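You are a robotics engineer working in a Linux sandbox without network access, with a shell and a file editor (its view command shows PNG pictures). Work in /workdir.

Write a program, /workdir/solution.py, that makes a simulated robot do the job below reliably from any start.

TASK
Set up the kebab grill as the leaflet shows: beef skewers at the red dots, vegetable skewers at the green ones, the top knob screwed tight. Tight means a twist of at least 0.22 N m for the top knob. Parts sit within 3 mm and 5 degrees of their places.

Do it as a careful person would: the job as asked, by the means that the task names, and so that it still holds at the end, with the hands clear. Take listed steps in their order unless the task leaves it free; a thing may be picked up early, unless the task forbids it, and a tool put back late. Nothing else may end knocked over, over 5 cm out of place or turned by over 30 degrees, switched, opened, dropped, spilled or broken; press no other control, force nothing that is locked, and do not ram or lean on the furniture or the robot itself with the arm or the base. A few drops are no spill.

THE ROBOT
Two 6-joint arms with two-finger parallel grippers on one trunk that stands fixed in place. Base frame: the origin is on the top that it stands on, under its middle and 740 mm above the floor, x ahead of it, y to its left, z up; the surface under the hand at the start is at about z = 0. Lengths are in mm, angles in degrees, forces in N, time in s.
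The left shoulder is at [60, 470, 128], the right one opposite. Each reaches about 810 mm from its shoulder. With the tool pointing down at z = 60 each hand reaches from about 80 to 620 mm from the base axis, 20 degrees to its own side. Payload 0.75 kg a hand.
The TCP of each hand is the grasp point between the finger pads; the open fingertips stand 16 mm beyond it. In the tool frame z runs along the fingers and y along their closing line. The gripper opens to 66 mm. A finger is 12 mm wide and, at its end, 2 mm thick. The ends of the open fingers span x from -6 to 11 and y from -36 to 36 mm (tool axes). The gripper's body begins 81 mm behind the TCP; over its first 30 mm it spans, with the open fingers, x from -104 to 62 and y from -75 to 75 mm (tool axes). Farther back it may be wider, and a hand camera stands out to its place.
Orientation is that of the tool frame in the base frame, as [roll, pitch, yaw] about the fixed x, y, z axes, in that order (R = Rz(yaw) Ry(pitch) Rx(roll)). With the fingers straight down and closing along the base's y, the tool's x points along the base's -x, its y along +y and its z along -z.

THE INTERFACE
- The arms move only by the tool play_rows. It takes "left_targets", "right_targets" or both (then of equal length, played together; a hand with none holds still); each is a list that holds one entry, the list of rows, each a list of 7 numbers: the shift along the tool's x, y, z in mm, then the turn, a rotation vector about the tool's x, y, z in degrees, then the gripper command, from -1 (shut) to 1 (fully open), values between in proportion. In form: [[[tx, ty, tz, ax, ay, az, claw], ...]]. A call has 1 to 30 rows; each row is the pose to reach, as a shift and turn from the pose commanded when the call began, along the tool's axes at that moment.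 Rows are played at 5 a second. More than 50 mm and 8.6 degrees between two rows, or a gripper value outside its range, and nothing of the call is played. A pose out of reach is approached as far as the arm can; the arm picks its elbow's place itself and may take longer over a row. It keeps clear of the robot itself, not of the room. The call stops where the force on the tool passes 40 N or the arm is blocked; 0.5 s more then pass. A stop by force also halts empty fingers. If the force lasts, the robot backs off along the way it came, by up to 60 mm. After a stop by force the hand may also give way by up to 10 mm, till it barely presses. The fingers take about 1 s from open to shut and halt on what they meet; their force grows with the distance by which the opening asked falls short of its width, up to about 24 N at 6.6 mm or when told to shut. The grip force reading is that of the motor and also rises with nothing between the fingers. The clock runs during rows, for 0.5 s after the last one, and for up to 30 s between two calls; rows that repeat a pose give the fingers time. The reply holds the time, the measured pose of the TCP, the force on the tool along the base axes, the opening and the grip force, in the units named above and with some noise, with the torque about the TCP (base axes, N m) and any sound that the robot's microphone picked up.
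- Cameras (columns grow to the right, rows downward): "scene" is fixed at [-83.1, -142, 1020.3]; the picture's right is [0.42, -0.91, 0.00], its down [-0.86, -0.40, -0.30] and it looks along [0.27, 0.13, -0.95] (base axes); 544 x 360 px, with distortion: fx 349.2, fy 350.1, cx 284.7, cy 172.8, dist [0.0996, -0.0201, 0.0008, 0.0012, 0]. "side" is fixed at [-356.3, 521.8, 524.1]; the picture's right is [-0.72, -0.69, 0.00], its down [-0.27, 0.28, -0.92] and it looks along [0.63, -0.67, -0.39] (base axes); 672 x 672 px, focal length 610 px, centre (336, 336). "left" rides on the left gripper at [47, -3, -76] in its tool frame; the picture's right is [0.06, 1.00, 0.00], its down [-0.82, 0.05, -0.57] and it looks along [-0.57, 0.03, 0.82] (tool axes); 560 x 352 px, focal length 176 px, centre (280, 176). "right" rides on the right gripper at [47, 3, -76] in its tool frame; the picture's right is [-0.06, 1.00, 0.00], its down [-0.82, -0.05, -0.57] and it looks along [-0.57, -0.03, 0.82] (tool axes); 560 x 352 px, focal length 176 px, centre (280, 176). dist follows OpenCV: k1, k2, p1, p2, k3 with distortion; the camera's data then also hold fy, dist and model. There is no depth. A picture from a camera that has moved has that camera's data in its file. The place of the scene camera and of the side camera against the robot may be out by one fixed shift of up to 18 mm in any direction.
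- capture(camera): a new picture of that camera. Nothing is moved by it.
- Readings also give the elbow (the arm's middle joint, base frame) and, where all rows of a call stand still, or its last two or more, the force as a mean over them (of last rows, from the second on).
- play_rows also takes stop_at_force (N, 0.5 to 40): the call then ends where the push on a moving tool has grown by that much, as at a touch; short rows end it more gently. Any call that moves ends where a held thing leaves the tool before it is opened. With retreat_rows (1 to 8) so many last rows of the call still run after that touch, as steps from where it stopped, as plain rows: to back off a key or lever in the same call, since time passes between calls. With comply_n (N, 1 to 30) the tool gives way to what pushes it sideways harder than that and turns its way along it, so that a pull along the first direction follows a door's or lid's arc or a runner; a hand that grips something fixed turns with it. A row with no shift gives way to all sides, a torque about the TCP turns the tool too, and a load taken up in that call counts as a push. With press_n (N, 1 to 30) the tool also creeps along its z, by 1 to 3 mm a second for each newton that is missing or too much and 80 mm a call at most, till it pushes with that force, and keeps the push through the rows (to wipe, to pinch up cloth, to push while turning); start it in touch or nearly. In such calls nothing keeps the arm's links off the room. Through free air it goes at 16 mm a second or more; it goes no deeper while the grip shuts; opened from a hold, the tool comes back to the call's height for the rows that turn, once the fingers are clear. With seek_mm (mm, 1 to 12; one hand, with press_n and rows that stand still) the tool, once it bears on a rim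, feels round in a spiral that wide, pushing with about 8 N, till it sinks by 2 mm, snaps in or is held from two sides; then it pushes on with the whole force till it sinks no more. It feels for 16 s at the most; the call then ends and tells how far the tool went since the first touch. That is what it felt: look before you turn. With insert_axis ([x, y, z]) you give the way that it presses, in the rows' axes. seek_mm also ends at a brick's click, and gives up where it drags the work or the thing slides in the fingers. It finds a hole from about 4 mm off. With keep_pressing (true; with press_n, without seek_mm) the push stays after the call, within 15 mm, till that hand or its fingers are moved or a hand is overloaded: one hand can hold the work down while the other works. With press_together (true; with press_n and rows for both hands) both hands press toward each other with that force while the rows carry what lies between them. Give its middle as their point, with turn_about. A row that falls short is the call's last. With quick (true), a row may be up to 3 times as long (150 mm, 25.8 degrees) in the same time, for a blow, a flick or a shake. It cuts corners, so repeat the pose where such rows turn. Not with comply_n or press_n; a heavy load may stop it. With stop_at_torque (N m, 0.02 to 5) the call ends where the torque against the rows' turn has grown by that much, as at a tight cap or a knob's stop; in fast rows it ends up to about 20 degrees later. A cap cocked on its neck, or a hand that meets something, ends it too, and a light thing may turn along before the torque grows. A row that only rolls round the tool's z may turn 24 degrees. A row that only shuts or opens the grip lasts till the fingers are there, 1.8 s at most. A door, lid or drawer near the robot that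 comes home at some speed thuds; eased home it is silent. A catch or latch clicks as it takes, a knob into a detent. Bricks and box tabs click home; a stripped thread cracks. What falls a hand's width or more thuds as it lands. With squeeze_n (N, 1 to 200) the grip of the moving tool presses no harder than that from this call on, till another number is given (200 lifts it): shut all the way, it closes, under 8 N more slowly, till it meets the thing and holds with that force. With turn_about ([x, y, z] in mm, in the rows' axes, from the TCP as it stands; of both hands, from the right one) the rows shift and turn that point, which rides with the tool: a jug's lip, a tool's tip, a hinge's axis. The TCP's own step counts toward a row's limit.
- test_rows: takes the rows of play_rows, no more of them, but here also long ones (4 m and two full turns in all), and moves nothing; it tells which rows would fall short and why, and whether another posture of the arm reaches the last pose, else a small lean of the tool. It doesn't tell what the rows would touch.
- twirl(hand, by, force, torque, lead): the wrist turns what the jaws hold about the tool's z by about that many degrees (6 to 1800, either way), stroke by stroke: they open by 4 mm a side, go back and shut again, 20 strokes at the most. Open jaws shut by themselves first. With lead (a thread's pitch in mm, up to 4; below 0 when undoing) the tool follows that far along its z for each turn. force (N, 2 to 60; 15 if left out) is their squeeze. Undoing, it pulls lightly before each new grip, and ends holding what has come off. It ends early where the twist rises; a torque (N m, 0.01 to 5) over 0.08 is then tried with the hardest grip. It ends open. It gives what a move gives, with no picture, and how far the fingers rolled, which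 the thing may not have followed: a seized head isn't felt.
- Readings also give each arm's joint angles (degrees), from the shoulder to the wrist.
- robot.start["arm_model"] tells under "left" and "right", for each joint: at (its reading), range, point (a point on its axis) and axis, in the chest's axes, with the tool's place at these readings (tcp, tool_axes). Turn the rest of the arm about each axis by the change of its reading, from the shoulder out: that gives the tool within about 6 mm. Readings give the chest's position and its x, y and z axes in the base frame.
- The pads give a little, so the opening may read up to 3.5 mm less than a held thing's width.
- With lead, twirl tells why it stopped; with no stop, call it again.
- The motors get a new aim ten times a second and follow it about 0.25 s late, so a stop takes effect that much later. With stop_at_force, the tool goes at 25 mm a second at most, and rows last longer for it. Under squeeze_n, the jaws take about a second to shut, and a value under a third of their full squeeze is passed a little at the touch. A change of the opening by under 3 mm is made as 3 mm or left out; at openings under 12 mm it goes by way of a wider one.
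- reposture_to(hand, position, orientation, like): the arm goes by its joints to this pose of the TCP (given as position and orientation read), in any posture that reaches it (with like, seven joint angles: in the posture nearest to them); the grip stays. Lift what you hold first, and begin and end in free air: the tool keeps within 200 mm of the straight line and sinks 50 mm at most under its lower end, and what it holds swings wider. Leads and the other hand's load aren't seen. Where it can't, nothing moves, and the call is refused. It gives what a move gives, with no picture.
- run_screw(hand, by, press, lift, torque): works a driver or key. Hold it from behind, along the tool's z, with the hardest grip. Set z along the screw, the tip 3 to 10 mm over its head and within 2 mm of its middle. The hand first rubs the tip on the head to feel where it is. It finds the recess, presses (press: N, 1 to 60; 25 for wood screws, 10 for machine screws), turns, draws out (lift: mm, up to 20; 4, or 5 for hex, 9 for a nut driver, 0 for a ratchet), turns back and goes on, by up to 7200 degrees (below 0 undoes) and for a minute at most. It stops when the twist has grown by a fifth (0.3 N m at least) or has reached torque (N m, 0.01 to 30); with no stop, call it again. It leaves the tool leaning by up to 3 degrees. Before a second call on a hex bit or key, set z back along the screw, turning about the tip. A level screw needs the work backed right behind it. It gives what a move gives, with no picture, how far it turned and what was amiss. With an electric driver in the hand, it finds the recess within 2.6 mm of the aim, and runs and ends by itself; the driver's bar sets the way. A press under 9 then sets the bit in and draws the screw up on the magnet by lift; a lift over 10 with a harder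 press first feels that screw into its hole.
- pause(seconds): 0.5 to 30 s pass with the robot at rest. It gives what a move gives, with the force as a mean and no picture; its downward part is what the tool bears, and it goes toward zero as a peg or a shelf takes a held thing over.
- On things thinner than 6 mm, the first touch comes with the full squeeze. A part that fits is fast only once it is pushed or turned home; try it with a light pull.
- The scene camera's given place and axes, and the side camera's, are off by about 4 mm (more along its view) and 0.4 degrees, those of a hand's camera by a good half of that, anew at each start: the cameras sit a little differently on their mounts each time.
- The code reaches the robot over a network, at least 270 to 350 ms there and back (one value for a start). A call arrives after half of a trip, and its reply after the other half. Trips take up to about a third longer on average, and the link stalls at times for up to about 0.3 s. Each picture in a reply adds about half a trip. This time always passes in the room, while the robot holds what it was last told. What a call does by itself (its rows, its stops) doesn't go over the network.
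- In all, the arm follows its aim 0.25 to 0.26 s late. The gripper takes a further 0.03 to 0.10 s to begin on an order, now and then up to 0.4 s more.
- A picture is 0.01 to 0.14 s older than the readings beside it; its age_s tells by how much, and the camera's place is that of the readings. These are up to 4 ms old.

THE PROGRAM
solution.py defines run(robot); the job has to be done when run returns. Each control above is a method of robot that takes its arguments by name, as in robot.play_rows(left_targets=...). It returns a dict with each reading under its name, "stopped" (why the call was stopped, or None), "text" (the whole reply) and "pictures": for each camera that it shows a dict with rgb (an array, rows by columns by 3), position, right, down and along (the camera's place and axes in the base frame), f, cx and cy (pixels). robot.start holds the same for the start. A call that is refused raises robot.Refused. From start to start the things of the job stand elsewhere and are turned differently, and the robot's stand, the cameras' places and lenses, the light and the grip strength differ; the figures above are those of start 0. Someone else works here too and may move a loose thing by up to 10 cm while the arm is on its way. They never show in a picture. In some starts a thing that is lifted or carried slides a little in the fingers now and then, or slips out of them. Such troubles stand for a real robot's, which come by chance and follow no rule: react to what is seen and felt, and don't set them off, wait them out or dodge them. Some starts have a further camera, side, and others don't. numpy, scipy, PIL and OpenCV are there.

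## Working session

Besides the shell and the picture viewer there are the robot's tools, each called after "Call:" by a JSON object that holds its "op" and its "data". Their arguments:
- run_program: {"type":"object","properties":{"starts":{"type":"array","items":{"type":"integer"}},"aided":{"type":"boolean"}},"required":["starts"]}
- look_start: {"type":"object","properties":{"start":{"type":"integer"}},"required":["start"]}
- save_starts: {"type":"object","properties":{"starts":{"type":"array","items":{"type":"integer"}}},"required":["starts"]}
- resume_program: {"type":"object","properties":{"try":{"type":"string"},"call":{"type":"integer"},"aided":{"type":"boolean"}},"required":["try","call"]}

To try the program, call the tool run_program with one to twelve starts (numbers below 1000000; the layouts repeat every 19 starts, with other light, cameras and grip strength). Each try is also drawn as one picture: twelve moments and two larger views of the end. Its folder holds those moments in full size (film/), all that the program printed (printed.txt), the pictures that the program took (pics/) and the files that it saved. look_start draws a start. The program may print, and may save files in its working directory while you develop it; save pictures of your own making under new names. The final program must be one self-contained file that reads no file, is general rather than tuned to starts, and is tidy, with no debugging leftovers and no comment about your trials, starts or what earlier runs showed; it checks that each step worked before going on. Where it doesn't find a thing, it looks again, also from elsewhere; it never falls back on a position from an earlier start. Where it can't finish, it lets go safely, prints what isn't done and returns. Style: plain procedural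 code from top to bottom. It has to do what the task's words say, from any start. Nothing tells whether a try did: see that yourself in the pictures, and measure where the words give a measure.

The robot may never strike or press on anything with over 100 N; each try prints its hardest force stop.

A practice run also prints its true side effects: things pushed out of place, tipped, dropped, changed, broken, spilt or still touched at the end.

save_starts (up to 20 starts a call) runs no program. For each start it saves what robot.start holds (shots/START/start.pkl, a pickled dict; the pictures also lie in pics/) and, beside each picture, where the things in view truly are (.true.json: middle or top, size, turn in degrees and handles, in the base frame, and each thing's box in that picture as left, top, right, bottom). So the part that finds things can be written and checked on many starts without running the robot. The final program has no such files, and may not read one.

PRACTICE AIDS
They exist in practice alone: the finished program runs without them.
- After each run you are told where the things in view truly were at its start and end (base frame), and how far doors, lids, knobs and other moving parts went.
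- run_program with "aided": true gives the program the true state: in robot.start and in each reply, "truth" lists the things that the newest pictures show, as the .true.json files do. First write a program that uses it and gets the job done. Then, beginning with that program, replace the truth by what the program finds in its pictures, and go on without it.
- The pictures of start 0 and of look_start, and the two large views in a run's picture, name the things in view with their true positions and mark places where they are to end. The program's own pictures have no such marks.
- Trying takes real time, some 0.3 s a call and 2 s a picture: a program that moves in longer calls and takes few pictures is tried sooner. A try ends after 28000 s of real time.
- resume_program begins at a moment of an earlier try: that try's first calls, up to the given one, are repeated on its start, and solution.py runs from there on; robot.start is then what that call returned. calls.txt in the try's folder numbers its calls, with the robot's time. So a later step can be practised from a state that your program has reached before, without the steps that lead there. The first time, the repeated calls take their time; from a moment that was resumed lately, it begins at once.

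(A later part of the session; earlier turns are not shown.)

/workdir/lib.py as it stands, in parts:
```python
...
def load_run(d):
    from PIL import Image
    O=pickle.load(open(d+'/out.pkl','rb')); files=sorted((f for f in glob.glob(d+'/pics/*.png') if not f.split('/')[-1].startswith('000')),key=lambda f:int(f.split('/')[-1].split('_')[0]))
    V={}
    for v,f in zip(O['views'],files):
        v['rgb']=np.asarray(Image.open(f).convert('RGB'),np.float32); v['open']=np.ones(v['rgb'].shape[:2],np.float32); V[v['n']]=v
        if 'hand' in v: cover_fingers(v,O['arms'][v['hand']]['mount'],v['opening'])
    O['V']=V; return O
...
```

```bash
cd /workdir; sed -n 401,802p src/h_work.py
```

```text
        settle(h, (0, 0, 8), 1.2, 3)
        aim = frame(LEAN * round_post(place)) @ aim
    else:
        sink(h, part, aim, 0)
    release(h, part)
    view = look(h)
    T, share = locate([view], kind, above_seat(kind, seat), 10 if kind in SKEWERS else 3, 0.5 if kind in SKEWERS else 4.0)
    part["T"] = T if share > 0.5 else raised(aim, 3)
    part["touches"] += 1
    log("LEFT", part["name"], share, apply(frame(R=turn(2, -(place or 0) * np.pi / 3)) @ inv(seat_of(kind, place)), T[:3, 3]), deg(bearing((inv(seat) @ T)[:3, 0])))
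    if not base_in_place(h, view):
        mark_part(part)
        find_base(h)
        if not on_seat(part, place):
            trouble("the base has been moved")
        return True
    return sits_well(part, place) or part["touches"] > 2 and (on_seat(part, place) or z < SEATS[kind][3])


def take(h, part, G):
    """Goes to the part and grips it, the star anew till it is held by the flats of its hub; gives the grasp."""
    for a in rad([0, 15, -15]):
        turned = frame(R=turn(2, a)) @ G
        approach(h, part, turned)
        T = part["T"]
        grip(h, part, turned)
        if part["kind"] != "star" or arms[h]["opening"] < HUB_FLATS or a < 0:
            return turned
        release(h, part)
        part["T"] = T
        mark_part(part)


def mount(h, part, G, place):
    """Takes the part and sets it in its place; where it doesn't sit well, grips it again and presses it home."""
    kind, G = part["kind"], take(h, part, G)
    if on_seat(part, place):
        seat = frame(seat_of(kind, place)[:3, 3], part["T"][:3, :3])
    else:
        lift(h, part)
        seat = insert(h, part, place)
    for attempt in range(4):
        if leave(h, part, place, seat):
            note_placed(part, place)
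            return
        if attempt < 3:
            grip(h, part, G)
            if not push_home(h, part, seat, -7):
                break
    trouble("the %s doesn't stay in its place" % kind)


def look_at_top():
    """Pictures of the top of the grill from two sides."""
    views = look_round(apply(grill["T"], [0, 0, 240]), 66, (110, 260))
    if not views:
        trouble("there is no way to look at the top of the grill")
    if not all(fit_base(view, 0.8, False) for view in views):
        find_base(views[-1]["hand"])
    return views


def sight_handles(views, reach):
    """Notes how the skewers on the grill lean; gives those whose handles were seen."""
    seen = []
    for part in [p for p in parts if p["kind"] in SKEWERS and p["placed"]]:
        T, share = locate(views, part["kind"], frame(seat_of(part["kind"], part["place"])[:3, 3]), reach, 0.5)
        log("handle", part["place"], share, apply(frame(R=turn(2, -part["place"] * np.pi / 3)) @ inv(seat_of(part["kind"], part["place"])), T[:3, 3]))
        if share > 0.55:
            part["T"] = T
            seen.append(part)
    return seen


def handles_ready():
    """Whether the skewers lean as the star needs it; the first one that doesn't counts as loose again."""
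    for part in sight_handles(look_at_top(), 10):
        if not sits_well(part, part["place"]) and part["touches"] < 5:
            note_loose(part)
            return False
    return True


def check_rings(star):
    """Looks whether the star is down with a handle in each of its rings; if not, it counts as loose again."""
    views = look_at_top()
    T, share = locate(views, "star", above_seat("star", star_at(0)), 3, 4.0)
    star.update(T=T if share > 0.5 else star["T"], checked=True, checks=star.get("checks", 0) + 1)
    rings = apply(star["T"], polar(PEGS, AZIMUTHS[::6]))
    apart = [norm((rings - part["T"][:3, 3])[:, :2], axis=1).min() for part in sight_handles(views, 16)]
    log("rings", share, apply(inv(star_at(0)), T[:3, 3]), deg(star_turn(star)), np.array(apart))
    if star["checks"] < 4 and (not on_seat(star, None) or max(apart, default=0) > 11):
        note_loose(star)
        trouble("a handle has missed its ring")


def star_at(a):
    return seat_of("star", None) @ frame(R=turn(2, a))


def star_turn(part):
    return wrap(bearing((inv(grill["T"]) @ part["T"])[:3, 0]), np.pi / 3)


def star_is_true(part):
    return abs(star_turn(part) - STAR_TURN) < rad(min(0.8 + 0.15 * part["touches"], 2.6))


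def true_star(part):
    """Turns the star by one of its rings, caged between the fingers, till a picture shows it turned as it should be."""
    G = np.vstack([grasp_pose("ring", rad(tilt), roll, np.pi - roll + rad([0, -20, 20])) for tilt in GRASPS["ring"][4] for roll in (0, np.pi)])
    G = (frame(R=turn(2, AZIMUTHS[::6])) @ frame([PEGS, 0, 0]) @ G[:, None]).reshape(-1, 4, 4)
    room = np.array([np.min([room_to_set(h, "ring", star_at(a) @ G, 0, [part["name"]]) for a in (STAR_TURN, star_turn(part))], 0) for h in HANDS])
    i, k = np.unravel_index(np.argmax(np.minimum(room, 13) - np.linspace(0, 3, len(G))), room.shape)
    h, G, aim, back = HANDS[i], G[k], STAR_TURN, frame([0, 0, -BACK])
    log("TRUE", h, room[i, k], deg(np.arccos(-G[2, 2])), deg(star_turn(part)), deg(ik(h, star_at(aim) @ G)))
    bot["busy"] = h, part
    park(OTHER[h])
    set_grip(h, 43)
    if room[i, k] < 3 or not travel(h, ik(h, star_at(star_turn(part)) @ G @ back)):
        trouble("there is no way to the star's rings")
    for attempt in range(4):
        glide(h, star_at(star_turn(part)) @ G, 0.3)
        set_grip(h, 26, 2)
        glide(h, star_at(aim) @ G, 0.1)
        settle(h, (0, 0, 10), 0.7, 3)
        log("caged", miss_at(h, (0, 0, 10)), arms[h]["opening"])
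        set_grip(h, 43, 2)
        glide(h, star_at(aim) @ G @ back, 0.3)
        T, share = locate([look(h)], "star", star_at(aim), 3, 2.0)
        part.update(T=T, touches=part["touches"] + 1)
        log("trued", share, apply(inv(star_at(0)), T[:3, 3]), deg(aim), deg(star_turn(part)))
        if share < 0.45 or not on_seat(part, None):
            trouble("the star isn't seen on its seat")
        if star_is_true(part):
            return
        aim -= np.clip(0.6 * (star_turn(part) - STAR_TURN), -rad(1.2), rad(1.2))


# ---------------------------------------------------------------- screwing the knob down

PITCH, TIGHT = 1.25, 0.33


def knob_poses(G, a, z):
    return seat_of("knob", None) @ frame(polar(0, a, z), turn(2, a)) @ G


def stroke_lengths(h, G, skip):
    """By how many steps the arm can turn the knob clockwise from each of the azimuths."""
    T = knob_poses(G, AZIMUTHS, 0)
    q = ik(h, T)
    fits = (room_for(h, np.stack([T, raised(T, -10)]), 48, skip).min(0) > 9) & (np.abs(q - np.roll(q, 1, 0)).max(1) < 0.6)
    return [max(int(np.argmin(np.r_[np.roll(fits[::-1], k + 1)[:30], False])) - 1, 0) for k in range(len(fits))]


def knob_height(h, z):
    """The knob's height over its seat in a new picture, or None if it isn't seen near that height."""
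    seat = seat_of("knob", None)
    T, share = locate([look(h)], "knob", np.array([raised(seat, z + dz) for dz in (0, -3, 3)]), 2, 2.0)
    log("knob at", share, apply(inv(seat), T[:3, 3]))
    return T[2, 3] - seat[2, 3] if share > 0.42 else None


def tighten(h, part, G, high, z):
    """Turns the knob on in small steps, reading the twist beyond that of the open hand; True once it is tight."""
    twists = []
    for k, a in enumerate(high - rad(np.arange(3, 49, 3))):
        if k == 3:
            set_grip(h, 0)
            check_hold(h, part)
        play(h, [ik(h, knob_poses(G, a, z))] * 3)
        twists.append(bot["reply"][h + "_moment"][2])
        net = np.array(twists[3:]) - np.median(twists[:3])
        log("  twist", 100 * np.array(twists[-1:]), 100 * net[-1:], arms[h]["opening"])
        if len(net) > 1 and net[-2:].min() > TIGHT:
            return True
    return np.median(net[-6:]) > 0.25


def screw_down(part):
    """Turns the knob down the stud, stroke by stroke, till it is tight."""
    ways = [(h, grasp_pose("knob", rad(tilt), 0)) for h in HANDS for tilt in (20, 28)]
    lengths = np.array([stroke_lengths(h, G, [part["name"]]) for h, G in ways])
    i, k = np.unravel_index(np.argmax(lengths - np.array([0, 2, 0, 2])[:, None]), lengths.shape)
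    (h, G), high, low = ways[i], AZIMUTHS[k], AZIMUTHS[k] - lengths[i, k] * AZIMUTHS[1]
    a, z, drop = (high + low) / 2, part["T"][2, 3] - seat_of("knob", None)[2, 3], PITCH * (high - low) / (2 * np.pi)
    log("range", deg(low), deg(high), z, i)
    bot["busy"] = h, part
    park(OTHER[h])
    set_grip(h, 52)
    if high - low < rad(50) or not travel(h, ik(h, knob_poses(G, a, z) @ frame([0, 0, -BACK]))):
        trouble("there is no way back to the knob")
    z = knob_height(h, z)
    if z is None:
        trouble("the knob isn't on the stud")
    glide(h, knob_poses(G, a, z), 0.3)
    stiff = False
    for stroke in range(int(14 * PITCH / drop)):
        follow(h, ik(h, knob_poses(G, np.linspace(a, high, 60), z)), 1.15)
        settle(h, (0, 0, 8), 1.5, 2)
        seen = knob_height(h, z) if stiff or stroke % 4 == 3 else None
        z = z if seen is None else (z + seen) / 2
        if stiff and tighten(h, part, G, high, z):
            break
        if not stiff:
            set_grip(h, 0)
            check_hold(h, part)
        start = high - stiff * rad(48)
        stiff = follow(h, ik(h, knob_poses(G, np.linspace(start, low, 60), np.linspace(z, z - drop, 60))), 1.0, stop_at_torque=0.2)
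        a = low + wrap(bearing((inv(knob_poses(G, low, 0) @ inv(G)) @ arms[h]["T"] @ inv(G))[:3, 0]) - (high - low) / 2) + (high - low) / 2
        z = max(z - drop * (high - a) / (high - low), -10)
        log("stroke", stroke, stiff, deg(a), z, apply(inv(seat_of("knob", None)), apply(arms[h]["T"], inv(G)[:3, 3])), bot["reply"][h + "_force"], 100 * np.array(bot["reply"][h + "_moment"]), arms[h]["opening"])
        set_grip(h, 46)
        if stiff:
            renew_aim(h)
    else:
        trouble("the knob doesn't get tight")
    set_grip(h, 50, 2)
    glide(h, fk(h, arms[h]["goal"]) @ frame([0, 0, -BACK]), 0.3)
    if z > -3.5:
        trouble("the knob is stuck high on the stud")
    part["tight"] = True


# ---------------------------------------------------------------- after a trouble

def put_down(h, part):
    """Puts the held part on a free piece of the table, as upright as the arm can; a long one that can't stand is laid down."""
    kind, G = part["kind"], part["grasp"]
    spots = GRID[::8, ::8].reshape(-1, 3)
    spots = spots[(spots[:, 0] > 100) & (spots[:, 0] < 460) & (np.abs(spots[:, 1]) < 320)]
    worth = np.minimum(gap_to_posts(spots[:, None] + 5 * UP, 0, np.vstack(list(posts.values()))), size_of(kind) + 55) - 0.05 * np.abs(spots[:, 1])
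    spots = spots[np.argsort(-worth - dice.uniform(0, 12, len(spots)))[:14]] + UP * grill["T"][2, 3]
    for tilt in rad([90, -90] if kind in SKEWERS else [0, 90, -90] if kind == "guard" else [0, 20, -20, 40, -40, 60, -60, 90, -90]):
        R = Rotation.from_rotvec(tilt * unit(G[:3, 1] * [1, 1, 0])).as_matrix()
        height = max(min(r, 14 if kind in SKEWERS else r) * abs(np.sin(tilt)) - foot * np.cos(tilt) for r, foot, _ in SHAPES[kind])
        rest = frame(UP * (height + 1) - R[:, 2] * [1, 1, 0] * SHAPES[kind][-1][2] / 2, R)
        seats = (frame(spots)[:, None] @ frame(R=turn(2, AZIMUTHS[::2])) @ rest).reshape(-1, 4, 4)
        room = np.minimum(room_to_set(h, kind, seats @ G, 50), clearance(h, ik(h, raised(seats @ G, 20))))
        if room.max() > 7:
            seats = seats[room > 7]
            seat = seats[bring(h, part, seats, 50)]
            log("PUT DOWN", part["name"], deg(tilt), seat[:3, 3])
            sink(h, part, seat, 0)
            return release(h, part)
    trouble("there is no room to put the %s down" % kind)


def free_hand(h, part):
    """Puts down what the hand still holds, and takes both hands away; gives the pose at which the part was last had."""
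    arm = arms[h]
    posts.pop("sweep", None)
    last = held_pose(h, part) if len(arm["load"]) else part["T"]
    if len(arm["load"]) and holding(h, part):
        lift(h, part)
        park(OTHER[h])
        put_down(h, part)
        last = part["T"]
    arm["load"] = NOTHING
    posts.pop(part["name"], None)
    if arm["opening"] < GRASPS[part["kind"]][2] + 6:
        set_grip(h, GRASPS[part["kind"]][2] + 0.75 * GRASPS[part["kind"]][3])
    for away in (lambda T: T @ frame([0, 0, -BACK]), lambda T: raised(T, 90)):
        T = fk(h, arm["goal"])
        gaps = clearance(h, line(h, T, away(T)))
        if gaps.min() > min(gaps[0], 8) - 3:
            glide(h, away(T))
    slabs["unknown"] = on_table(last[:3, 3]), np.array([130, 130, min(SHAPES[part["kind"]][-1][2] + 15, max(arm["T"][2, 3] - 40, 20))])
    for hand in (h, OTHER[h]):
        park(hand)
    del slabs["unknown"]
    return last


def recover(h, part):
    """Frees the hand and finds the part again, which may have been moved, have fallen, or have slid into its place."""
    kind = part["kind"]
    note_loose(part)
    held = len(arms[h]["load"]) > 0
    last, B = free_hand(h, part), grill["T"]
    if norm((last - B)[:2, 3]) < RIM:
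        find_base(h)
        last = grill["T"] @ inv(B) @ last
    if "slot" in part:
        slabs["unknown"] = bot["rack"], np.array([190, 190, 205])
        note_rack([look("scene")] + look_round(bot["rack"][:3, 3] + 110 * UP, 130, (230, 400)), 140)
        del slabs["unknown"]
        last = part["T"]
    if held:
        part["let go at"] = last
    lasts = [last] + [T for T in [part.get("let go at", last)] if norm((T - last)[:2, 3]) > 40]
    near = [k for k in free_places(kind) if any(norm((T - seat_of(kind, k))[:2, 3]) < 20 for T in lasts)]
    guesses = [part["T"][None]] * int(norm((last - part["T"])[:2, 3]) < 20 and not any(on_seat(part, k, 30) for k in near))
    find_again(part, [apply(T, [0, 0, SHAPES[kind][-1][2] / 2]) * [1, 1, 0] for T in lasts], guesses + [above_seat(kind, seat_of(kind, k)) for k in near])
    if norm((part["T"] - last)[:2, 3]) > 20 or not upright(part["T"]):
        part.pop("slot", None)
    x, y, z = apply(part["T"], PINCHES[kind][0] * UP)
    mark_clutter(x, 55 * (y > 310 and z < 50))
    if kind == "guard" and not upright(part["T"]):
        ends = part["T"], part["T"] @ frame([0, 0, SHAPES[kind][0][2]], turn(0, np.pi))
        part["T"] = max(ends, key=lambda T: choose_move([dict(part, T=T)], [None])[-1])
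    for place in free_places(kind):
        if sits_well(part, place) or kind == "knob" and on_seat(dict(part, T=raised(part["T"], 5)), place):
            note_placed(part, place)


def move_aside(part):
    """Takes a part in any way that it can be had, and puts it on a free piece of the table."""
    h, G = choose_pinch(part)
    bot["busy"] = h, part
    approach(h, part, G)
    grip(h, part, G)
    recover(h, part)


# ---------------------------------------------------------------- the job

STEPS = {"collar": [None], "guard": [None], "cup": range(6), SKEWERS[0]: (1, 3, 5), SKEWERS[1]: (0, 2, 4), "star": [None], "knob": [None]}


def the(kind):
    return next(p for p in parts if p["kind"] == kind)


def free_places(kind):
    return [k for k in STEPS[kind] if not any(p["kind"] == kind and p["placed"] and p["place"] == k for p in parts)]


def still_to_do():
    return [kind for kind in STEPS for _ in free_places(kind)] + ["tightening"] * (not any(p.get("tight") for p in parts))


def do_step(kind):
    """Sets one part of that kind, or brings one nearer to being set."""
    if kind == "tightening":
        return screw_down(the("knob"))
    loose, places = [p for p in parts if p["kind"] == kind and not p["placed"]], free_places(kind)
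    if not loose:
        bot["busy"] = HANDS[0], add_part(kind, on_table([280, 0]))
        trouble("a %s is still to be found" % kind)
    astray = [(p, k) for p in loose for k in places if norm((p["T"] - seat_of(kind, k))[:2, 3]) < 35]
    if kind == "star" and astray:
        return move_aside(loose[0])
    if kind == "star" and not handles_ready():
        return None
    if kind == "knob" and not the("star")["checked"]:
        return check_rings(the("star"))
    if kind == "knob" and not star_is_true(the("star")):
        return true_star(the("star"))
    place, part, h, G, room = choose_move([astray[0][0]], [astray[0][1]]) if astray else choose_move(loose, places)
    log("MOUNT", part["name"], place, h, room, deg(np.arccos(-G[2, 2])), "under" if G[2, 0] < 0 else "over", deg(ik(h, part["T"] @ G)))
    bot["busy"] = h, part
    return mount(h, part, G, place) if room > 2 else move_aside(part)


def assemble():
    """Does the leaflet's steps in their order, and recovers from a limited number of troubles."""
    troubles = 0
    for _ in range(60):
        if not still_to_do() or troubles > 12:
            return
        try:
            if bot["busy"]:
                recover(*bot["busy"])
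            bot["busy"] = None
            do_step(still_to_do()[0])
            bot["busy"] = None
        except (RuntimeError, ValueError) as why:
            print("Trying again:", why)
            log("TROUBLE", why)
            troubles += 1
        checkpoint("trouble" if bot["busy"] else "step")


def finish():
    """Leaves both hands empty and clear; a part that can't be put on the table is lowered till it rests on something."""
    for _ in range(2):
        try:
            if bot["busy"]:
                free_hand(*bot["busy"])
            for h in HANDS:
                park(h)
            return
        except RuntimeError as why:
            print("While clearing up:", why)
        for h in [h for h in HANDS if len(arms[h]["load"])]:
            follow(h, line(h, arms[h]["T"], raised(arms[h]["T"], 10 - arms[h]["T"][2, 3])), 0.2, stop_at_force=12)
            set_grip(h, FULL, 3)
            arms[h]["load"] = NOTHING


def run(robot):
    wake(robot)
    try:
        stand_clear()
        survey()
        assemble()
    except Exception as why:
        print("Stopped:", why)
    finish()
    print("Not done: " + ", ".join(still_to_do()) if still_to_do() else "The grill is set up and its knob is tight.")
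```

```bash
cd /workdir; cat src/x_dev.py src/y_full.py src/y_scen2.py lib.py dig.py t74.py; ls runs/019_start301 | head -20; ls runs/019_start301/pics | wc -l
```

```text
import pickle, time, traceback, base64
LOG=[]; META=[]; COUNT={'calls':0,'pics':0}
np.set_printoptions(precision=1,suppress=True,linewidth=200)
def log(*a):
    if len(LOG)%10==0: open('log.txt','w').write('\n'.join(LOG)+'\n')
    LOG.append('%d %.0fs p%d '%(COUNT['calls'],bot['reply']['clock'],COUNT['pics'])+' '.join('%.2f'%x if isinstance(x,(float,np.floating)) else str(np.array(x)).replace('\n','') if isinstance(x,list) else str(x) for x in a))
class Spy:
    def __init__(s,r): s.r=r; s.start=r.start; s.Refused=r.Refused
    def __getattr__(s,n):
        def f(**k):
            COUNT['calls']+=1; COUNT['pics']+=n=='capture'
            o=getattr(s.r,n)(**k)
            if n!='capture':
                if o.get('stopped') or n not in('play_rows','pause','reposture_to'): log(n,'|',o.get('stopped'),'|',o['text'][:400] if n!='play_rows' else '')
                TRACE.append((COUNT['calls'],n,{a:b for a,b in o.items() if a not in('pictures','truth')}))
            else:
                TRUTH[COUNT['pics']]=o.get('truth')
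                if COUNT['pics']==1: log('keys',str(list(o)))
            return o
        return f
TRACE=[]; TRUTH={}; STATES={}
_look=look
def look(camera):
    v=_look(camera); v['n']=COUNT['pics']; v['opening']=arms[camera]['opening'] if camera in HANDS else 0; META.append(v)
    if len(META)>26: [META[-27].pop(k,None) for k in ('rgb','open','shades','slope')]
    return v
def checkpoint(tag):
    STATES[COUNT['calls']]=pickle.dumps(dict(arms={h:{k:x for k,x in a.items() if k!='blank'} for h,a in arms.items()},posts=posts,slabs=slabs,grill={k:x for k,x in grill.items()},parts=parts,count=COUNT,bot={k:x for k,x in bot.items() if k not in('robot','reply','first scene')})); log('CHECKPOINT',tag)
def restore(robot,d,n):
    O=pickle.load(open(d+'/out.pkl','rb')); S=pickle.loads(O['states'][n]); bot['robot']=robot; cv2.setNumThreads(1)
    for d,k in ((arms,'arms'),(posts,'posts'),(slabs,'slabs'),(grill,'grill'),(COUNT,'count')): d.clear(); d.update(S[k])
    for h in HANDS: arms[h]['blank']=O['arms'][h]['blank']
    bot.update(S['bot']); bot['first scene']=np.float32(O['first']); parts[:]=S['parts']; COUNT['pics']=0; call('pause',seconds=0.5)
def run(robot):
    t0=time.time()
    try: dev_main(Spy(robot))
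    except Exception: LOG.append(traceback.format_exc()[-900:]); print(LOG[-1][-90:])
    finally:
        open('log.txt','w').write('\n'.join(LOG)+'\n')
        keep=[{k:x for k,x in v.items() if k not in('rgb','open','shades','scores','slope')} for v in META]
        pickle.dump(dict(views=keep,arms=arms,grill=grill,parts=parts,posts=posts,trace=TRACE,truth=TRUTH,states=STATES,first=np.uint8(bot.get('first scene',0))),open('out.pkl','wb'))
        import resource; R=resource.getrusage(0); print('real %.0f cpu %.0f+%.0f MB %d'%(time.time()-t0,R.ru_utime,R.ru_stime,R.ru_maxrss/1000))
_leave=leave
def leave(h,part,place,seat):
    if part['kind']=='star' and foot_of(h,part,seat)[2]>4.5 and part['touches']<2:
        P=apply(grill['T'],np.vstack([polar(62,np.arange(6.),228),[[0,0,240]]]))
        for k in range(2):
            v=peer(OTHER[h],P,posts['mast'],(130,210),(-5,12) if k else (12,35))
            if v: v.update(kind='star',G1=part['grasp'],holder=arms[h]['T'],stall=True)
        park(OTHER[h])
    return _leave(h,part,place,seat)
def dev_main(robot):
    wake(robot)
    try:
        stand_clear(); survey(); log('survey',' '.join('%s%d,%d'%(p['name'][:2],*p['T'][:2,3]) for p in parts)); checkpoint('survey')
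        assemble()
    except RuntimeError as why: log('STOP',why); print('Stopped:',why)
    finish(); look('scene')
    print("Not done: " + ", ".join(still_to_do()) if still_to_do() else "done")
import json,glob as _g
FAULT={}
def which(robot):
    p=np.array(robot.start['pictures']['scene']['position'])
    for f in _g.glob('/workdir/shots/3*/pics/000_scene.json'):
        if norm(np.array(json.load(open(f))['position'])-p)<0.5: return int(f.split('/')[3])
    return -1
_lower=lower
def lower(h,part,seat):
    if part['kind']=='star' and FAULT.get('yaw'):
        a=FAULT.pop('yaw'); log('FAULT yaw',a); seat=seat@frame(R=turn(2,rad(a)))
    return _lower(h,part,seat)
_check=check_rings
def check_rings(star):
    _check(star)
    if FAULT.pop('rings',0): log('FAULT rings'); note_loose(star); trouble('forced')
_do=do_step
def do_step(kind):
    n=sum(p['placed'] for p in parts if p['kind'] in SKEWERS)
    if kind in SKEWERS and n in FAULT.get('rack',{}):
        D=FAULT['rack'].pop(n); R=bot['rack']; M=frame(R[:3,3]+[D[0],D[1],0],turn(2,rad(D[2])))@frame(-R[:3,3]); log('FAULT rack',str(D))
        bot['rack']=M@R; posts['rack']=np.array([[*p[:2], r, 0, top] for r, top in ((11, 38), (36, 9)) for p in apply(bot['rack'], RACK)])
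        for p in parts:
            if 'slot' in p: p['T']=frame(apply(M,p['T'][:3,3])); mark_part(p)
    return _do(kind)
def dev_main(robot):
    FAULT.update({301:{'yaw':9},302:{'yaw':-9},303:{'rings':1},304:{'rack':{0:(40,50,15),3:(-30,60,0),5:(50,-20,0)}},305:{'yaw':13,'rack':{1:(-40,40,-20)}}}.get(which(robot),{}))
    wake(robot); log('FAULTS',str(FAULT))
    try:
        stand_clear(); survey(); log('survey',' '.join('%s%d,%d'%(p['name'][:2],*p['T'][:2,3]) for p in parts)); checkpoint('survey')
        assemble()
    except RuntimeError as why: log('STOP',why); print('Stopped:',why)
    finish(); look('scene')
    print("Not done: " + ", ".join(still_to_do()) if still_to_do() else "done")
import glob,pickle,sys,time
exec(''.join(open(f).read() for f in sorted(glob.glob('/workdir/src/[a-h]_*.py'))))
from v import sheet
np.set_printoptions(precision=2,suppress=True,linewidth=200)
def draw(v,T,e,scale=3,crop=None,dim=True):
    im=cv2.resize(np.clip(v['rgb']*((0.7+0.3*v['open'][...,None]) if dim else 1),0,255).astype(np.uint8),None,fx=scale,fy=scale,interpolation=cv2.INTER_CUBIC)
    if e is not None and len(e):
        for p in (project(v,e[:,:3],T)+.5)*scale-.5: cv2.circle(im,(int(round(p[0])),int(round(p[1]))),1 if scale>2 else 0,(255,0,255),-1)
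    if crop is not None:
        pad=400*scale; im=np.pad(im,((pad,pad),(pad,pad),(0,0))); x0,y0=[int(np.clip(c,-380,700)*scale)+pad for c in crop[:2]]
        im=im[y0:y0+int((crop[3]-crop[1])*scale),x0:x0+int((crop[2]-crop[0])*scale)]
    return np.ascontiguousarray(im)
def load_out(d):
    O=pickle.load(open(d+'/out.pkl','rb'))
    for v in O.get('views',[]): v['rgb']=v['rgb'].astype(np.float32); v['open']=v['open'].astype(np.float32)
    return O
def load_run(d):
    from PIL import Image
    O=pickle.load(open(d+'/out.pkl','rb')); files=sorted((f for f in glob.glob(d+'/pics/*.png') if not f.split('/')[-1].startswith('000')),key=lambda f:int(f.split('/')[-1].split('_')[0]))
    V={}
    for v,f in zip(O['views'],files):
        v['rgb']=np.asarray(Image.open(f).convert('RGB'),np.float32); v['open']=np.ones(v['rgb'].shape[:2],np.float32); V[v['n']]=v
        if 'hand' in v: cover_fingers(v,O['arms'][v['hand']]['mount'],v['opening'])
    O['V']=V; return O
def held_pic(v,scale=2,crop=(140,20,420,300),G='G1'):
    if G in v:
        C=v[G]@inv(v['holder'])@v['T']; return draw(v,C,np.vstack([part_edges(v['kind'],C),v.get('food',np.zeros((0,12)))]),scale,crop,False)
    return draw(v,None,None,scale,crop,False)
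posts['mast']=np.array([[0,0,55,0,110.]])
def log(*a):
    if LOUD: print(*a)
LOUD=[]
import re,sys
for d in sys.argv[2:]:
    L=open(d+'/log.txt').read().split('MOUNT ')[1:]
    for b in L:
        if not re.search(sys.argv[1],b.split('\n')[0]): continue
        ls=b.split('\n'); w=ls[0].split('[')[0].split(); out='%s %s%s@%s %s%s%s/%s'%(d.split('start')[-1],w[0][:2],w[-6],w[-5][0],w[-4][0],w[-2][:2],w[-1][0],w[-3].split('.')[0])
        for l in ls[1:]:
            w=l.split()
            if len(w)<4: continue
            r=re.sub(r'\s+',' ',' '.join(w[3:])).replace('[ ','[').replace(' ]',']'); nums=re.findall(r'-?\d+\.?\d*',r)
            if w[3]=='locate': out+=' L%s(%.0f)'%(nums[1][1:],sum(float(x)**2 for x in nums[2:4])**.5)
            elif w[3]=='hold': out+=' H%s[%s %s %s]'%(nums[0][1:],nums[1],nums[3],nums[5])
            elif w[3]=='side': out+=' %s S%s[%s z%s|%.0f %s q%s]'%(w[2],nums[0][1:],nums[1][:-1],nums[2][:-3],float(nums[3]),nums[4][:-1],nums[5][:-1])
            elif w[3]=='at': out+=' %.0f'%float(nums[3])
            elif w[3]=='wiggle': out+=' w%.0f'%float(nums[1])
            elif w[3]=='bring' and w[4]=='False': out+=' FREE'
            elif w[3]=='LEFT': out+=' | %s LEFT%s(%s %s %s)'%(w[2],nums[1][1:],*nums[2:5])+(' %s'%nums[5] if 'star' in r else '')
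            elif w[3] in('TROUBLE','FIND','PINCH','PUT'): out+=' | '+w[2]+' '+r[:40]
        print(out)
# true end offsets against nominal places
from lib import *
for d in sys.argv[1:]:
    O=pickle.load(open(d+'/out.pkl','rb')); B=O['grill']['T']
    for label,n in (('end',max(O['truth'])),):
        tr=O['truth'][n]; b=[t for t in tr if 'base' in t['name']][0]; c=np.array(b['centre'][:2]); y0=rad(b['yaw']+90)
        fine=y0+wrap(bearing(B[:3,0])-y0,np.pi/3)
        out=[]; cups={}
        for t in tr:
            p=np.array(t['centre'][:2])-c
            if 'cup' in t['name'] or 'skewer' in t['name']:
                k=int(np.round((bearing(p)-y0)/(np.pi/3)))%6; a=fine+k*np.pi/3
                r=(p@polar(1,a)[:2]-60,p@polar(1,a+np.pi/2)[:2])
                if 'cup' in t['name']: cups[k]=r
                else: out.append((k,t['name'][0],r,t['tilt']))
        st=[t for t in tr if 'star' in t['name']][0]
        print(d[-2:],'yawerr %.1f base %s'%(deg(fine-y0),(B[:2,3]-c).round(1)),'star',np.array(st['centre'][:2])-c,'%.1f'%deg(wrap(rad(st['yaw']+90)-fine,np.pi/3)),st['tilt'],'|',' '.join('%d%s(%.1f,%.1f)=%.1f/%d'%(k,n,*r,norm(r),tl) for k,n,r,tl in sorted(out)), '| cups max %.1f'%max(norm(r) for r in cups.values()),
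          [ (t['name'][7:9],tuple(np.array(t['centre'][:2])-c),t['tilt']) for t in tr if 'heater' in t['name']].__repr__().replace('np.float64',''))
calls.txt
film
film.png
log.txt
out.pkl
pics
printed.txt
solution.py
160
```

```bash
cd /workdir; for s in 301 302; do echo == $s; grep -n -E "MOUNT|TROUBLE|PINCH|LOOK FOR|scan|PUT DOWN|shut|LEFT|bring" runs/019_start$s/log.txt | cut -c1-170 | head -75; done
```

```text
== 301
20:52 178s p18 MOUNT collar 1 None right 6.85 46.00 over [21.4 35.3 92.4 49.1 70.2 56.3]
23:61 208s p20 shut [ 0.   0.  -0.5] 52.80 33.40
24:62 210s p20 bring True 6.60 [ 57.    8.6  80.2  24.3  51.  145.1]
41:82 251s p22 LEFT collar 1 0.67 [-1.3  0.   0.6] -0.00
44:82 251s p22 MOUNT guard 1 None right 22.70 50.00 over [ 39.1  30.1  74.3  46.4  43.9 113.8]
47:90 266s p24 shut [ 0.4 -1.  -1.4] 43.80 32.70
48:91 268s p24 bring True 21.85 [ 56.7  17.1  41.1  21.1  75.8 156.5]
71:116 332s p26 LEFT guard 1 0.74 [-1.1 -2.7 -0.1] 0.00
74:116 332s p26 MOUNT cup 1 1 left 16.37 33.00 over [ -77.2   50.    54.   -10.    44.1 -162.1]
77:127 360s p28 shut [ 0.  -0.5  0.5] 19.60 32.80
78:128 363s p28 bring True 21.72 [-44.7  40.2  58.2 -27.6  99.1 -58.4]
86:139 386s p30 LEFT cup 1 0.88 [ 0.2 -0.6  0.7] -0.00
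89:139 386s p30 MOUNT cup 6 2 right 14.56 42.00 over [ 38.3  24.5 105.7   5.5  91.5   6.3]
92:148 407s p32 shut [ 0.3 -0.6 -0.7] 16.80 32.80
94:149 410s p32 TROUBLE a move was stopped in row 8 (right hand): the held thing left the tool; the commanded pose is now the measured one
96:154 418s p33 LOOK FOR cup 6 [ 260.4 -281.9    0. ] [((200, -330), 0.45), ((155, -315), 0.13)]
98:157 425s p34 scan [ 200. -330.    0.] 0.91 [ 211.  -345.1   25.5] 116.18
99:157 425s p34 MOUNT cup 3 2 right 14.56 42.00 over [20.1 29.8 96.2  0.1 96.   0.1]
102:165 445s p36 shut [-0.3 -0.2 -0.5] 19.20 32.70
103:166 447s p36 bring True 14.83 [ 82.2  48.9  45.7 -42.   85.6 -88.2]
111:180 478s p38 LEFT cup 3 0.94 [-0.2 -0.9  0.2] 0.00
114:180 478s p38 MOUNT cup 2 0 right 20.42 33.00 over [29.  31.1 89.2 10.2 91.2 16.3]
117:189 500s p40 shut [ 0.8 -0.1 -1.2] 17.10 32.80
118:190 503s p40 bring True 19.44 [47.2 43.2 52.3 33.1 83.3 90.2]
126:203 523s p42 LEFT cup 2 0.93 [-0.6  0.3 -1. ] -0.00
129:203 523s p42 MOUNT cup 5 3 right 25.20 33.00 over [43.5 33.9 84.3 17.5 90.3 29.1]
132:211 537s p44 shut [-0.8 -0.8 -1.2] 17.10 33.10
133:212 540s p44 bring True 23.26 [ 82.   44.2  50.5 -31.3  96.  -71.8]
141:225 564s p46 LEFT cup 5 0.86 [-0.4 -0.5  0. ] 0.00
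144:225 564s p46 MOUNT cup 4 4 right 9.35 25.00 over [ 42.2  -5.8 141.9   1.   68.9   1.7]
147:233 580s p48 shut [ 0.5  0.1 -0.9] 17.10 33.10
148:234 583s p48 bring True 16.10 [ 61.8  13.4  99.5  13.1  44.2 150.7]
156:244 603s p50 LEFT cup 4 0.90 [-0.2 -0.2 -0.3] -0.00
159:244 603s p50 MOUNT cup 6 5 right -14.36 50.00 over [ 93.7  25.3 138.8 -41.7  80.7 148.4]
160:244 603s p50 PINCH cup 6 right 70 1 3.43
162:247 611s p51 TROUBLE the cup isn't where it was
164:251 620s p52 LOOK FOR cup 6 [ 193.8 -337.3    0. ] [((192, -330), 0.71), ((127, -387), 0.21), ((150, -310), 0.13)]
166:254 627s p53 scan [ 192.5 -330.     0. ] 0.71 [ 215.6 -329.2   27.3] 119.03
167:254 627s p53 MOUNT cup 6 5 right -29.01 50.00 over [ 97.1  32.9 137.1 -45.5  85.8 137. ]
168:254 627s p53 PINCH cup 6 right 80 1 1.53
169:254 627s p53 TROUBLE there is no room to take the cup
171:257 640s p54 LOOK FOR cup 6 [ 197.3 -327.4    0. ] [((192, -330), 0.71), ((127, -387), 0.2), ((150, -310), 0.13)]
173:259 645s p55 scan [ 192.5 -330.     0. ] 0.88 [ 215.5 -329.1   27.1] 118.23
174:259 645s p55 MOUNT cup 6 5 right -28.41 50.00 over [ 97.7  32.3 138.  -45.9  85.  136.4]
175:259 645s p55 PINCH cup 6 right 80 1 1.59
176:259 645s p55 TROUBLE there is no room to take the cup
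178:263 658s p56 LOOK FOR cup 6 [ 197.1 -327.8    0. ] [((192, -330), 0.71), ((127, -387), 0.2), ((150, -310), 0.14)]
180:265 662s p57 scan [ 192.5 -330.     0. ] 0.83 [ 214.9 -329.6   26.5] 119.04
181:265 662s p57 MOUNT cup 6 5 right -30.03 50.00 over [ 97.6  33.1 137.5 -45.6  85.5 137.2]
182:265 662s p57 PINCH cup 6 right 80 1 0.72
183:265 662s p57 TROUBLE there is no room to take the cup
185:269 674s p58 LOOK FOR cup 6 [ 196.6 -328.1    0. ] [((195, -330), 0.71), ((127, -387), 0.2), ((152, -310), 0.16)]
187:271 679s p59 scan [ 195. -330.    0.] 0.78 [ 215.7 -329.4   26.4] 117.68
188:271 679s p59 MOUNT cup 6 5 right -27.95 50.00 over [ 97.1  32.  137.6 -45.5  84.9 135.9]
189:271 679s p59 PINCH cup 6 right 80 1 1.16
190:271 679s p59 TROUBLE there is no room to take the cup
192:275 693s p60 LOOK FOR cup 6 [ 197.2 -327.7    0. ] [((192, -330), 0.71), ((127, -387), 0.2), ((150, -310), 0.13)]
194:277 698s p61 scan [ 192.5 -330.     0. ] 0.70 [ 215.7 -329.    26.3] 117.45
195:277 698s p61 MOUNT cup 6 5 right -27.74 50.00 over [ 97.3  31.9 137.8 -45.6  84.7 135.7]
196:277 698s p61 PINCH cup 6 right 80 1 1.21
197:277 698s p61 TROUBLE there is no room to take the cup
199:281 713s p62 LOOK FOR cup 6 [ 197.1 -327.4    0. ] [((195, -330), 0.71), ((127, -387), 0.2), ((152, -310), 0.17)]
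201:283 718s p63 scan [ 195. -330.    0.] 0.84 [ 215.6 -329.2   26.4] 117.95
202:283 718s p63 MOUNT cup 6 5 right -28.23 50.00 over [ 97.1  32.2 137.5 -45.4  85.1 136.1]
203:283 718s p63 PINCH cup 6 right 80 0 1.14
204:283 718s p63 TROUBLE there is no room to take the cup
206:287 732s p64 LOOK FOR cup 6 [ 197.2 -327.5    0. ] [((195, -330), 0.72), ((127, -387), 0.2), ((152, -310), 0.17)]
208:289 738s p65 scan [ 195. -330.    0.] 0.80 [ 215.4 -329.1   26.9] 117.80
209:289 738s p65 MOUNT cup 6 5 right -24.54 50.00 over [ 98.   31.  138.8 -46.3  83.8 137.7]
210:289 738s p65 PINCH cup 6 right 80 0 2.20
214:298 758s p67 TROUBLE a move was stopped in row 1 (right hand): the force on the tool passed its limit at 43 N (the readings are from after the stop); the commanded po
216:304 773s p68 LOOK FOR cup 6 [ 196.7 -327.4    0. ] [((192, -330), 0.71), ((127, -387), 0.2), ((150, -310), 0.13)]
218:307 780s p69 scan [ 192.5 -330.     0. ] 0.81 [ 215.4 -329.8   26.2] 117.17
219:307 780s p69 MOUNT cup 6 5 right -27.27 50.00 over [ 97.1  31.6 137.8 -45.4  84.6 135.5]
220:307 780s p69 PINCH cup 6 right 80 0 1.24
== 302
20:50 162s p18 MOUNT collar 1 None right 7.08 46.00 over [  41.6   14.9  130.6 -120.8   18.   -42.6]
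23:59 195s p20 shut [-0.7 -0.3 -2.4] 55.00 32.70
24:60 200s p20 bring True 6.18 [  74.8    6.4   82.9  -36.2   59.6 -125.4]
41:83 242s p22 LEFT collar 1 0.78 [0.5 0.3 0.8] -0.00
44:83 242s p22 MOUNT guard 1 None right 22.48 50.00 over [ 37.9  35.1  65.8  48.1  54.4 107.5]
47:96 272s p24 shut [-0.3 -0.4 -1.3] 43.80 32.20
48:97 275s p24 bring True 22.84 [ 51.9  11.1  50.2  29.1  77.3 146.2]
72:126 343s p26 LEFT guard 1 0.79 [ 2.2 -0.9  1.3] 0.00
75:126 343s p26 MOUNT cup 4 1 left 20.16 33.00 over [ -83.    54.1   46.2  -12.2   48.6 -157.5]
78:136 372s p28 shut [-0.5 -0.2 -2.2] 16.90 33.20
80:137 375s p28 TROUBLE a move was stopped in row 8 (left hand): the held thing left the tool; the commanded pose is now the measured one
82:143 389s p29 LOOK FOR cup 4 [ 110.6 -208.2    0. ] [((80, -262), 0.63), ((105, -222), 0.08)]
84:146 396s p30 scan [  80.  -262.5    0. ] 0.84 [  81.7 -244.    27.3] 118.48
85:146 396s p30 MOUNT cup 1 1 left 21.89 42.00 under [-76.5  52.2  53.8   8.1  32.5 -11.7]
88:159 432s p32 shut [-0.8 -0.1  1.5] 16.90 33.30
89:160 434s p32 bring True 21.77 [-43.7  41.6  59.4 -39.8  92.2 109.3]
102:179 482s p34 LEFT cup 1 0.90 [ 0.  -0.1 -0.6] 0.00
105:179 482s p34 MOUNT cup 5 2 right 15.87 33.00 over [ 22.6  24.1 101.5   1.4  87.3   2.1]
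108:189 506s p36 shut [-0.5  0.4 -1.3] 16.90 32.70
110:190 509s p36 TROUBLE a move was stopped in row 8 (right hand): the held thing left the tool; the commanded pose is now the measured one
112:196 520s p37 LOOK FOR cup 5 [ 344.5 -345.7    0. ] [((312, -402), 0.69), ((272, -377), 0.13), ((315, -355), 0.06)]
114:199 526s p38 scan [ 312.5 -402.5    0. ] 0.93 [ 316.7 -390.2   26.4] 117.68
115:199 526s p38 MOUNT cup 2 2 right 15.87 33.00 over [ 46.5  11.  123.   -1.9  78.9  -2.6]
118:208 547s p40 shut [-0.5  0.8  1. ] 16.90 33.20
119:209 550s p40 bring True 14.53 [ 78.8  47.9  44.2 -32.8  93.6 -80.6]
127:219 572s p42 LEFT cup 2 0.88 [ 0.4 -0.  -0.3] 0.00
130:219 572s p42 MOUNT cup 3 0 right 16.56 25.00 over [39.4 26.9 93.5 -0.3 84.5 -0.5]
133:228 595s p44 shut [ 1.1 -0.  -0.2] 16.90 33.20
134:229 597s p44 bring True 15.53 [47.2 37.8 59.7 25.1 84.3 84.4]
142:238 614s p46 LEFT cup 3 0.86 [ 0.4  0.7 -0.5] -0.00
145:238 614s p46 MOUNT cup 6 3 right 16.56 25.00 over [ 22.8  28.9  90.1 -15.   81.7 -32.3]
148:247 631s p48 shut [-0.5  0.8 -0.7] 16.90 32.80
149:248 634s p48 bring True 16.12 [ 78.1  38.9  57.6 -21.9  95.8 -60.8]
157:259 653s p50 LEFT cup 6 0.89 [-0.5  0.2 -0.2] -0.00
160:259 653s p50 MOUNT cup 5 4 right -71.31 50.00 over [ -33.9   45.6  136.3   64.4   93.8 -124.4]
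161:259 653s p50 PINCH cup 5 right 90 0 -1.09
162:259 653s p50 TROUBLE there is no room to take the cup
164:263 667s p51 LOOK FOR cup 5 [ 301.5 -400.8    0. ] [((312, -402), 0.76), ((272, -377), 0.14), ((315, -355), 0.07)]
166:266 673s p52 scan [ 312.5 -402.5    0. ] 0.85 [ 317.4 -390.9   26.5] 117.19
167:266 673s p52 MOUNT cup 5 4 right -66.45 50.00 over [ -34.6   44.   137.7   65.3   92.1 -125.3]
168:266 673s p52 PINCH cup 5 right 90 0 -0.27
169:266 673s p52 TROUBLE there is no room to take the cup
171:270 686s p53 LOOK FOR cup 5 [ 302.  -401.4    0. ] [((312, -402), 0.76), ((272, -377), 0.14), ((272, -427), 0.07)]
173:272 690s p54 scan [ 312.5 -402.5    0. ] 0.60 [ 281.2 -404.4   19.6] 75.10
175:274 698s p55 scan [ 317.4 -390.9   26.5] 0.88 [ 317.5 -390.6   26. ] 117.45
176:274 698s p55 MOUNT cup 5 4 right -67.26 50.00 over [ -34.4   44.3  137.3   65.1   92.3 -125.5]
177:274 698s p55 PINCH cup 5 right 90 0 -0.89
178:274 698s p55 TROUBLE there is no room to take the cup
180:278 707s p56 LOOK FOR cup 5 [ 302.2 -401.2    0. ] [((312, -402), 0.77), ((272, -377), 0.14), ((272, -427), 0.07)]
182:280 711s p57 scan [ 312.5 -402.5    0. ] 0.83 [ 316.9 -390.7   26.1] 117.91
183:280 711s p57 MOUNT cup 5 4 right -68.01 50.00 over [ -34.5   44.6  137.4   65.2   92.5 -126.1]
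184:280 711s p57 PINCH cup 5 right 90 0 -0.94
185:280 711s p57 TROUBLE there is no room to take the cup
187:284 724s p58 LOOK FOR cup 5 [ 301.6 -401.2    0. ] [((312, -402), 0.76), ((272, -377), 0.15), ((315, -355), 0.07)]
189:286 728s p59 scan [ 312.5 -402.5    0. ] 0.86 [ 317.  -390.5   26.7] 117.17
190:286 728s p59 MOUNT cup 5 4 right -66.06 50.00 over [ -34.5   43.9  137.5   65.    92.1 -125.1]
191:286 728s p59 PINCH cup 5 right 90 0 -0.07
192:286 728s p59 TROUBLE there is no room to take the cup
194:290 741s p60 LOOK FOR cup 5 [ 301.7 -401.2    0. ] [((312, -402), 0.76), ((272, -377), 0.14), ((272, -427), 0.07)]
196:292 746s p61 scan [ 312.5 -402.5    0. ] 0.56 [ 315.  -412.8   18. ] 75.08
198:294 752s p62 scan [ 317.  -390.5   26.7] 0.90 [ 317.  -390.4   26.6] 116.83
199:294 752s p62 MOUNT cup 5 4 right -65.32 50.00 over [ -34.3   43.7  137.4   64.8   92.  -124.6]
200:294 752s p62 PINCH cup 5 right 90 0 0.06
201:294 752s p62 TROUBLE there is no room to take the cup
203:298 762s p63 LOOK FOR cup 5 [ 301.7 -401.1    0. ] [((312, -402), 0.76), ((272, -377), 0.14), ((272, -427), 0.07)]
205:300 766s p64 scan [ 312.5 -402.5    0. ] 0.81 [ 316.6 -390.3   26. ] 116.76
206:300 766s p64 MOUNT cup 5 4 right -69.98 50.00 over [ -34.    45.   136.4   64.2   93.3 -123.4]
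207:300 766s p64 PINCH cup 5 right 90 1 -1.08
208:300 766s p64 TROUBLE there is no room to take the cup
210:304 778s p65 LOOK FOR cup 5 [ 301.3 -401.     0. ] [((312, -402), 0.77), ((272, -377), 0.14), ((272, -427), 0.07)]
212:306 782s p66 scan [ 312.5 -402.5    0. ] 0.75 [ 316.9 -390.8   26.3] 117.91
213:306 782s p66 MOUNT cup 5 4 right -67.87 50.00 over [ -34.6   44.6  137.5   65.2   92.5 -126.2]
214:306 782s p66 PINCH cup 5 right 90 0 -0.78
215:306 782s p66 TROUBLE there is no room to take the cup
217:310 794s p67 LOOK FOR cup 5 [ 301.5 -401.3    0. ] [((312, -402), 0.75), ((272, -377), 0.14), ((272, -427), 0.06)]
```

```bash
cd /workdir; cat > t98.py <<'E'
from lib import *
ims=[]
for d,ns in (('runs/019_start301',(34,53,55,67)),('runs/019_start302',(30,38,52))):
    O=load_run(d)
    for n in ns:
        v=O['V'][n]; ims.append(np.clip(v['rgb'],0,255).astype(np.uint8))
ims=[cv2.resize(i,(560,352)) for i in ims]
while len(ims)%3: ims.append(0*ims[0])
from PIL import Image
Image.fromarray(np.vstack([np.hstack(ims[i:i+3]) for i in range(0,len(ims),3)])).save('view/a.png')
E
python t98.py; cat v.py
```

```text
import sys
from PIL import Image, ImageDraw
def sheet(paths,out,scale=2,cols=2,crop=None,rot=True,labels=None):
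    ims=[]
    for k,p in enumerate(paths):
        im=Image.open(p).convert('RGB') if isinstance(p,str) else Image.fromarray(p)
        c=crop[k] if isinstance(crop,list) else crop
        if c: im=im.crop(c)
        if rot and (not isinstance(p,str) or 'left' in p or 'right' in p): im=im.rotate(180)
        im=im.resize((int(im.width*scale),int(im.height*scale)),Image.BICUBIC)
        ImageDraw.Draw(im).text((3,3),labels[k] if labels else (p.split('/')[-1] if isinstance(p,str) else str(k)),fill=(255,255,0),font_size=14)
        ims.append(im)
    w=max(i.width for i in ims);h=max(i.height for i in ims)
    W=Image.new('RGB',(w*min(cols,len(ims)),h*((len(ims)+cols-1)//cols)))
    for i,im in enumerate(ims): W.paste(im,((i%cols)*w,(i//cols)*h))
    W.save(out)
```

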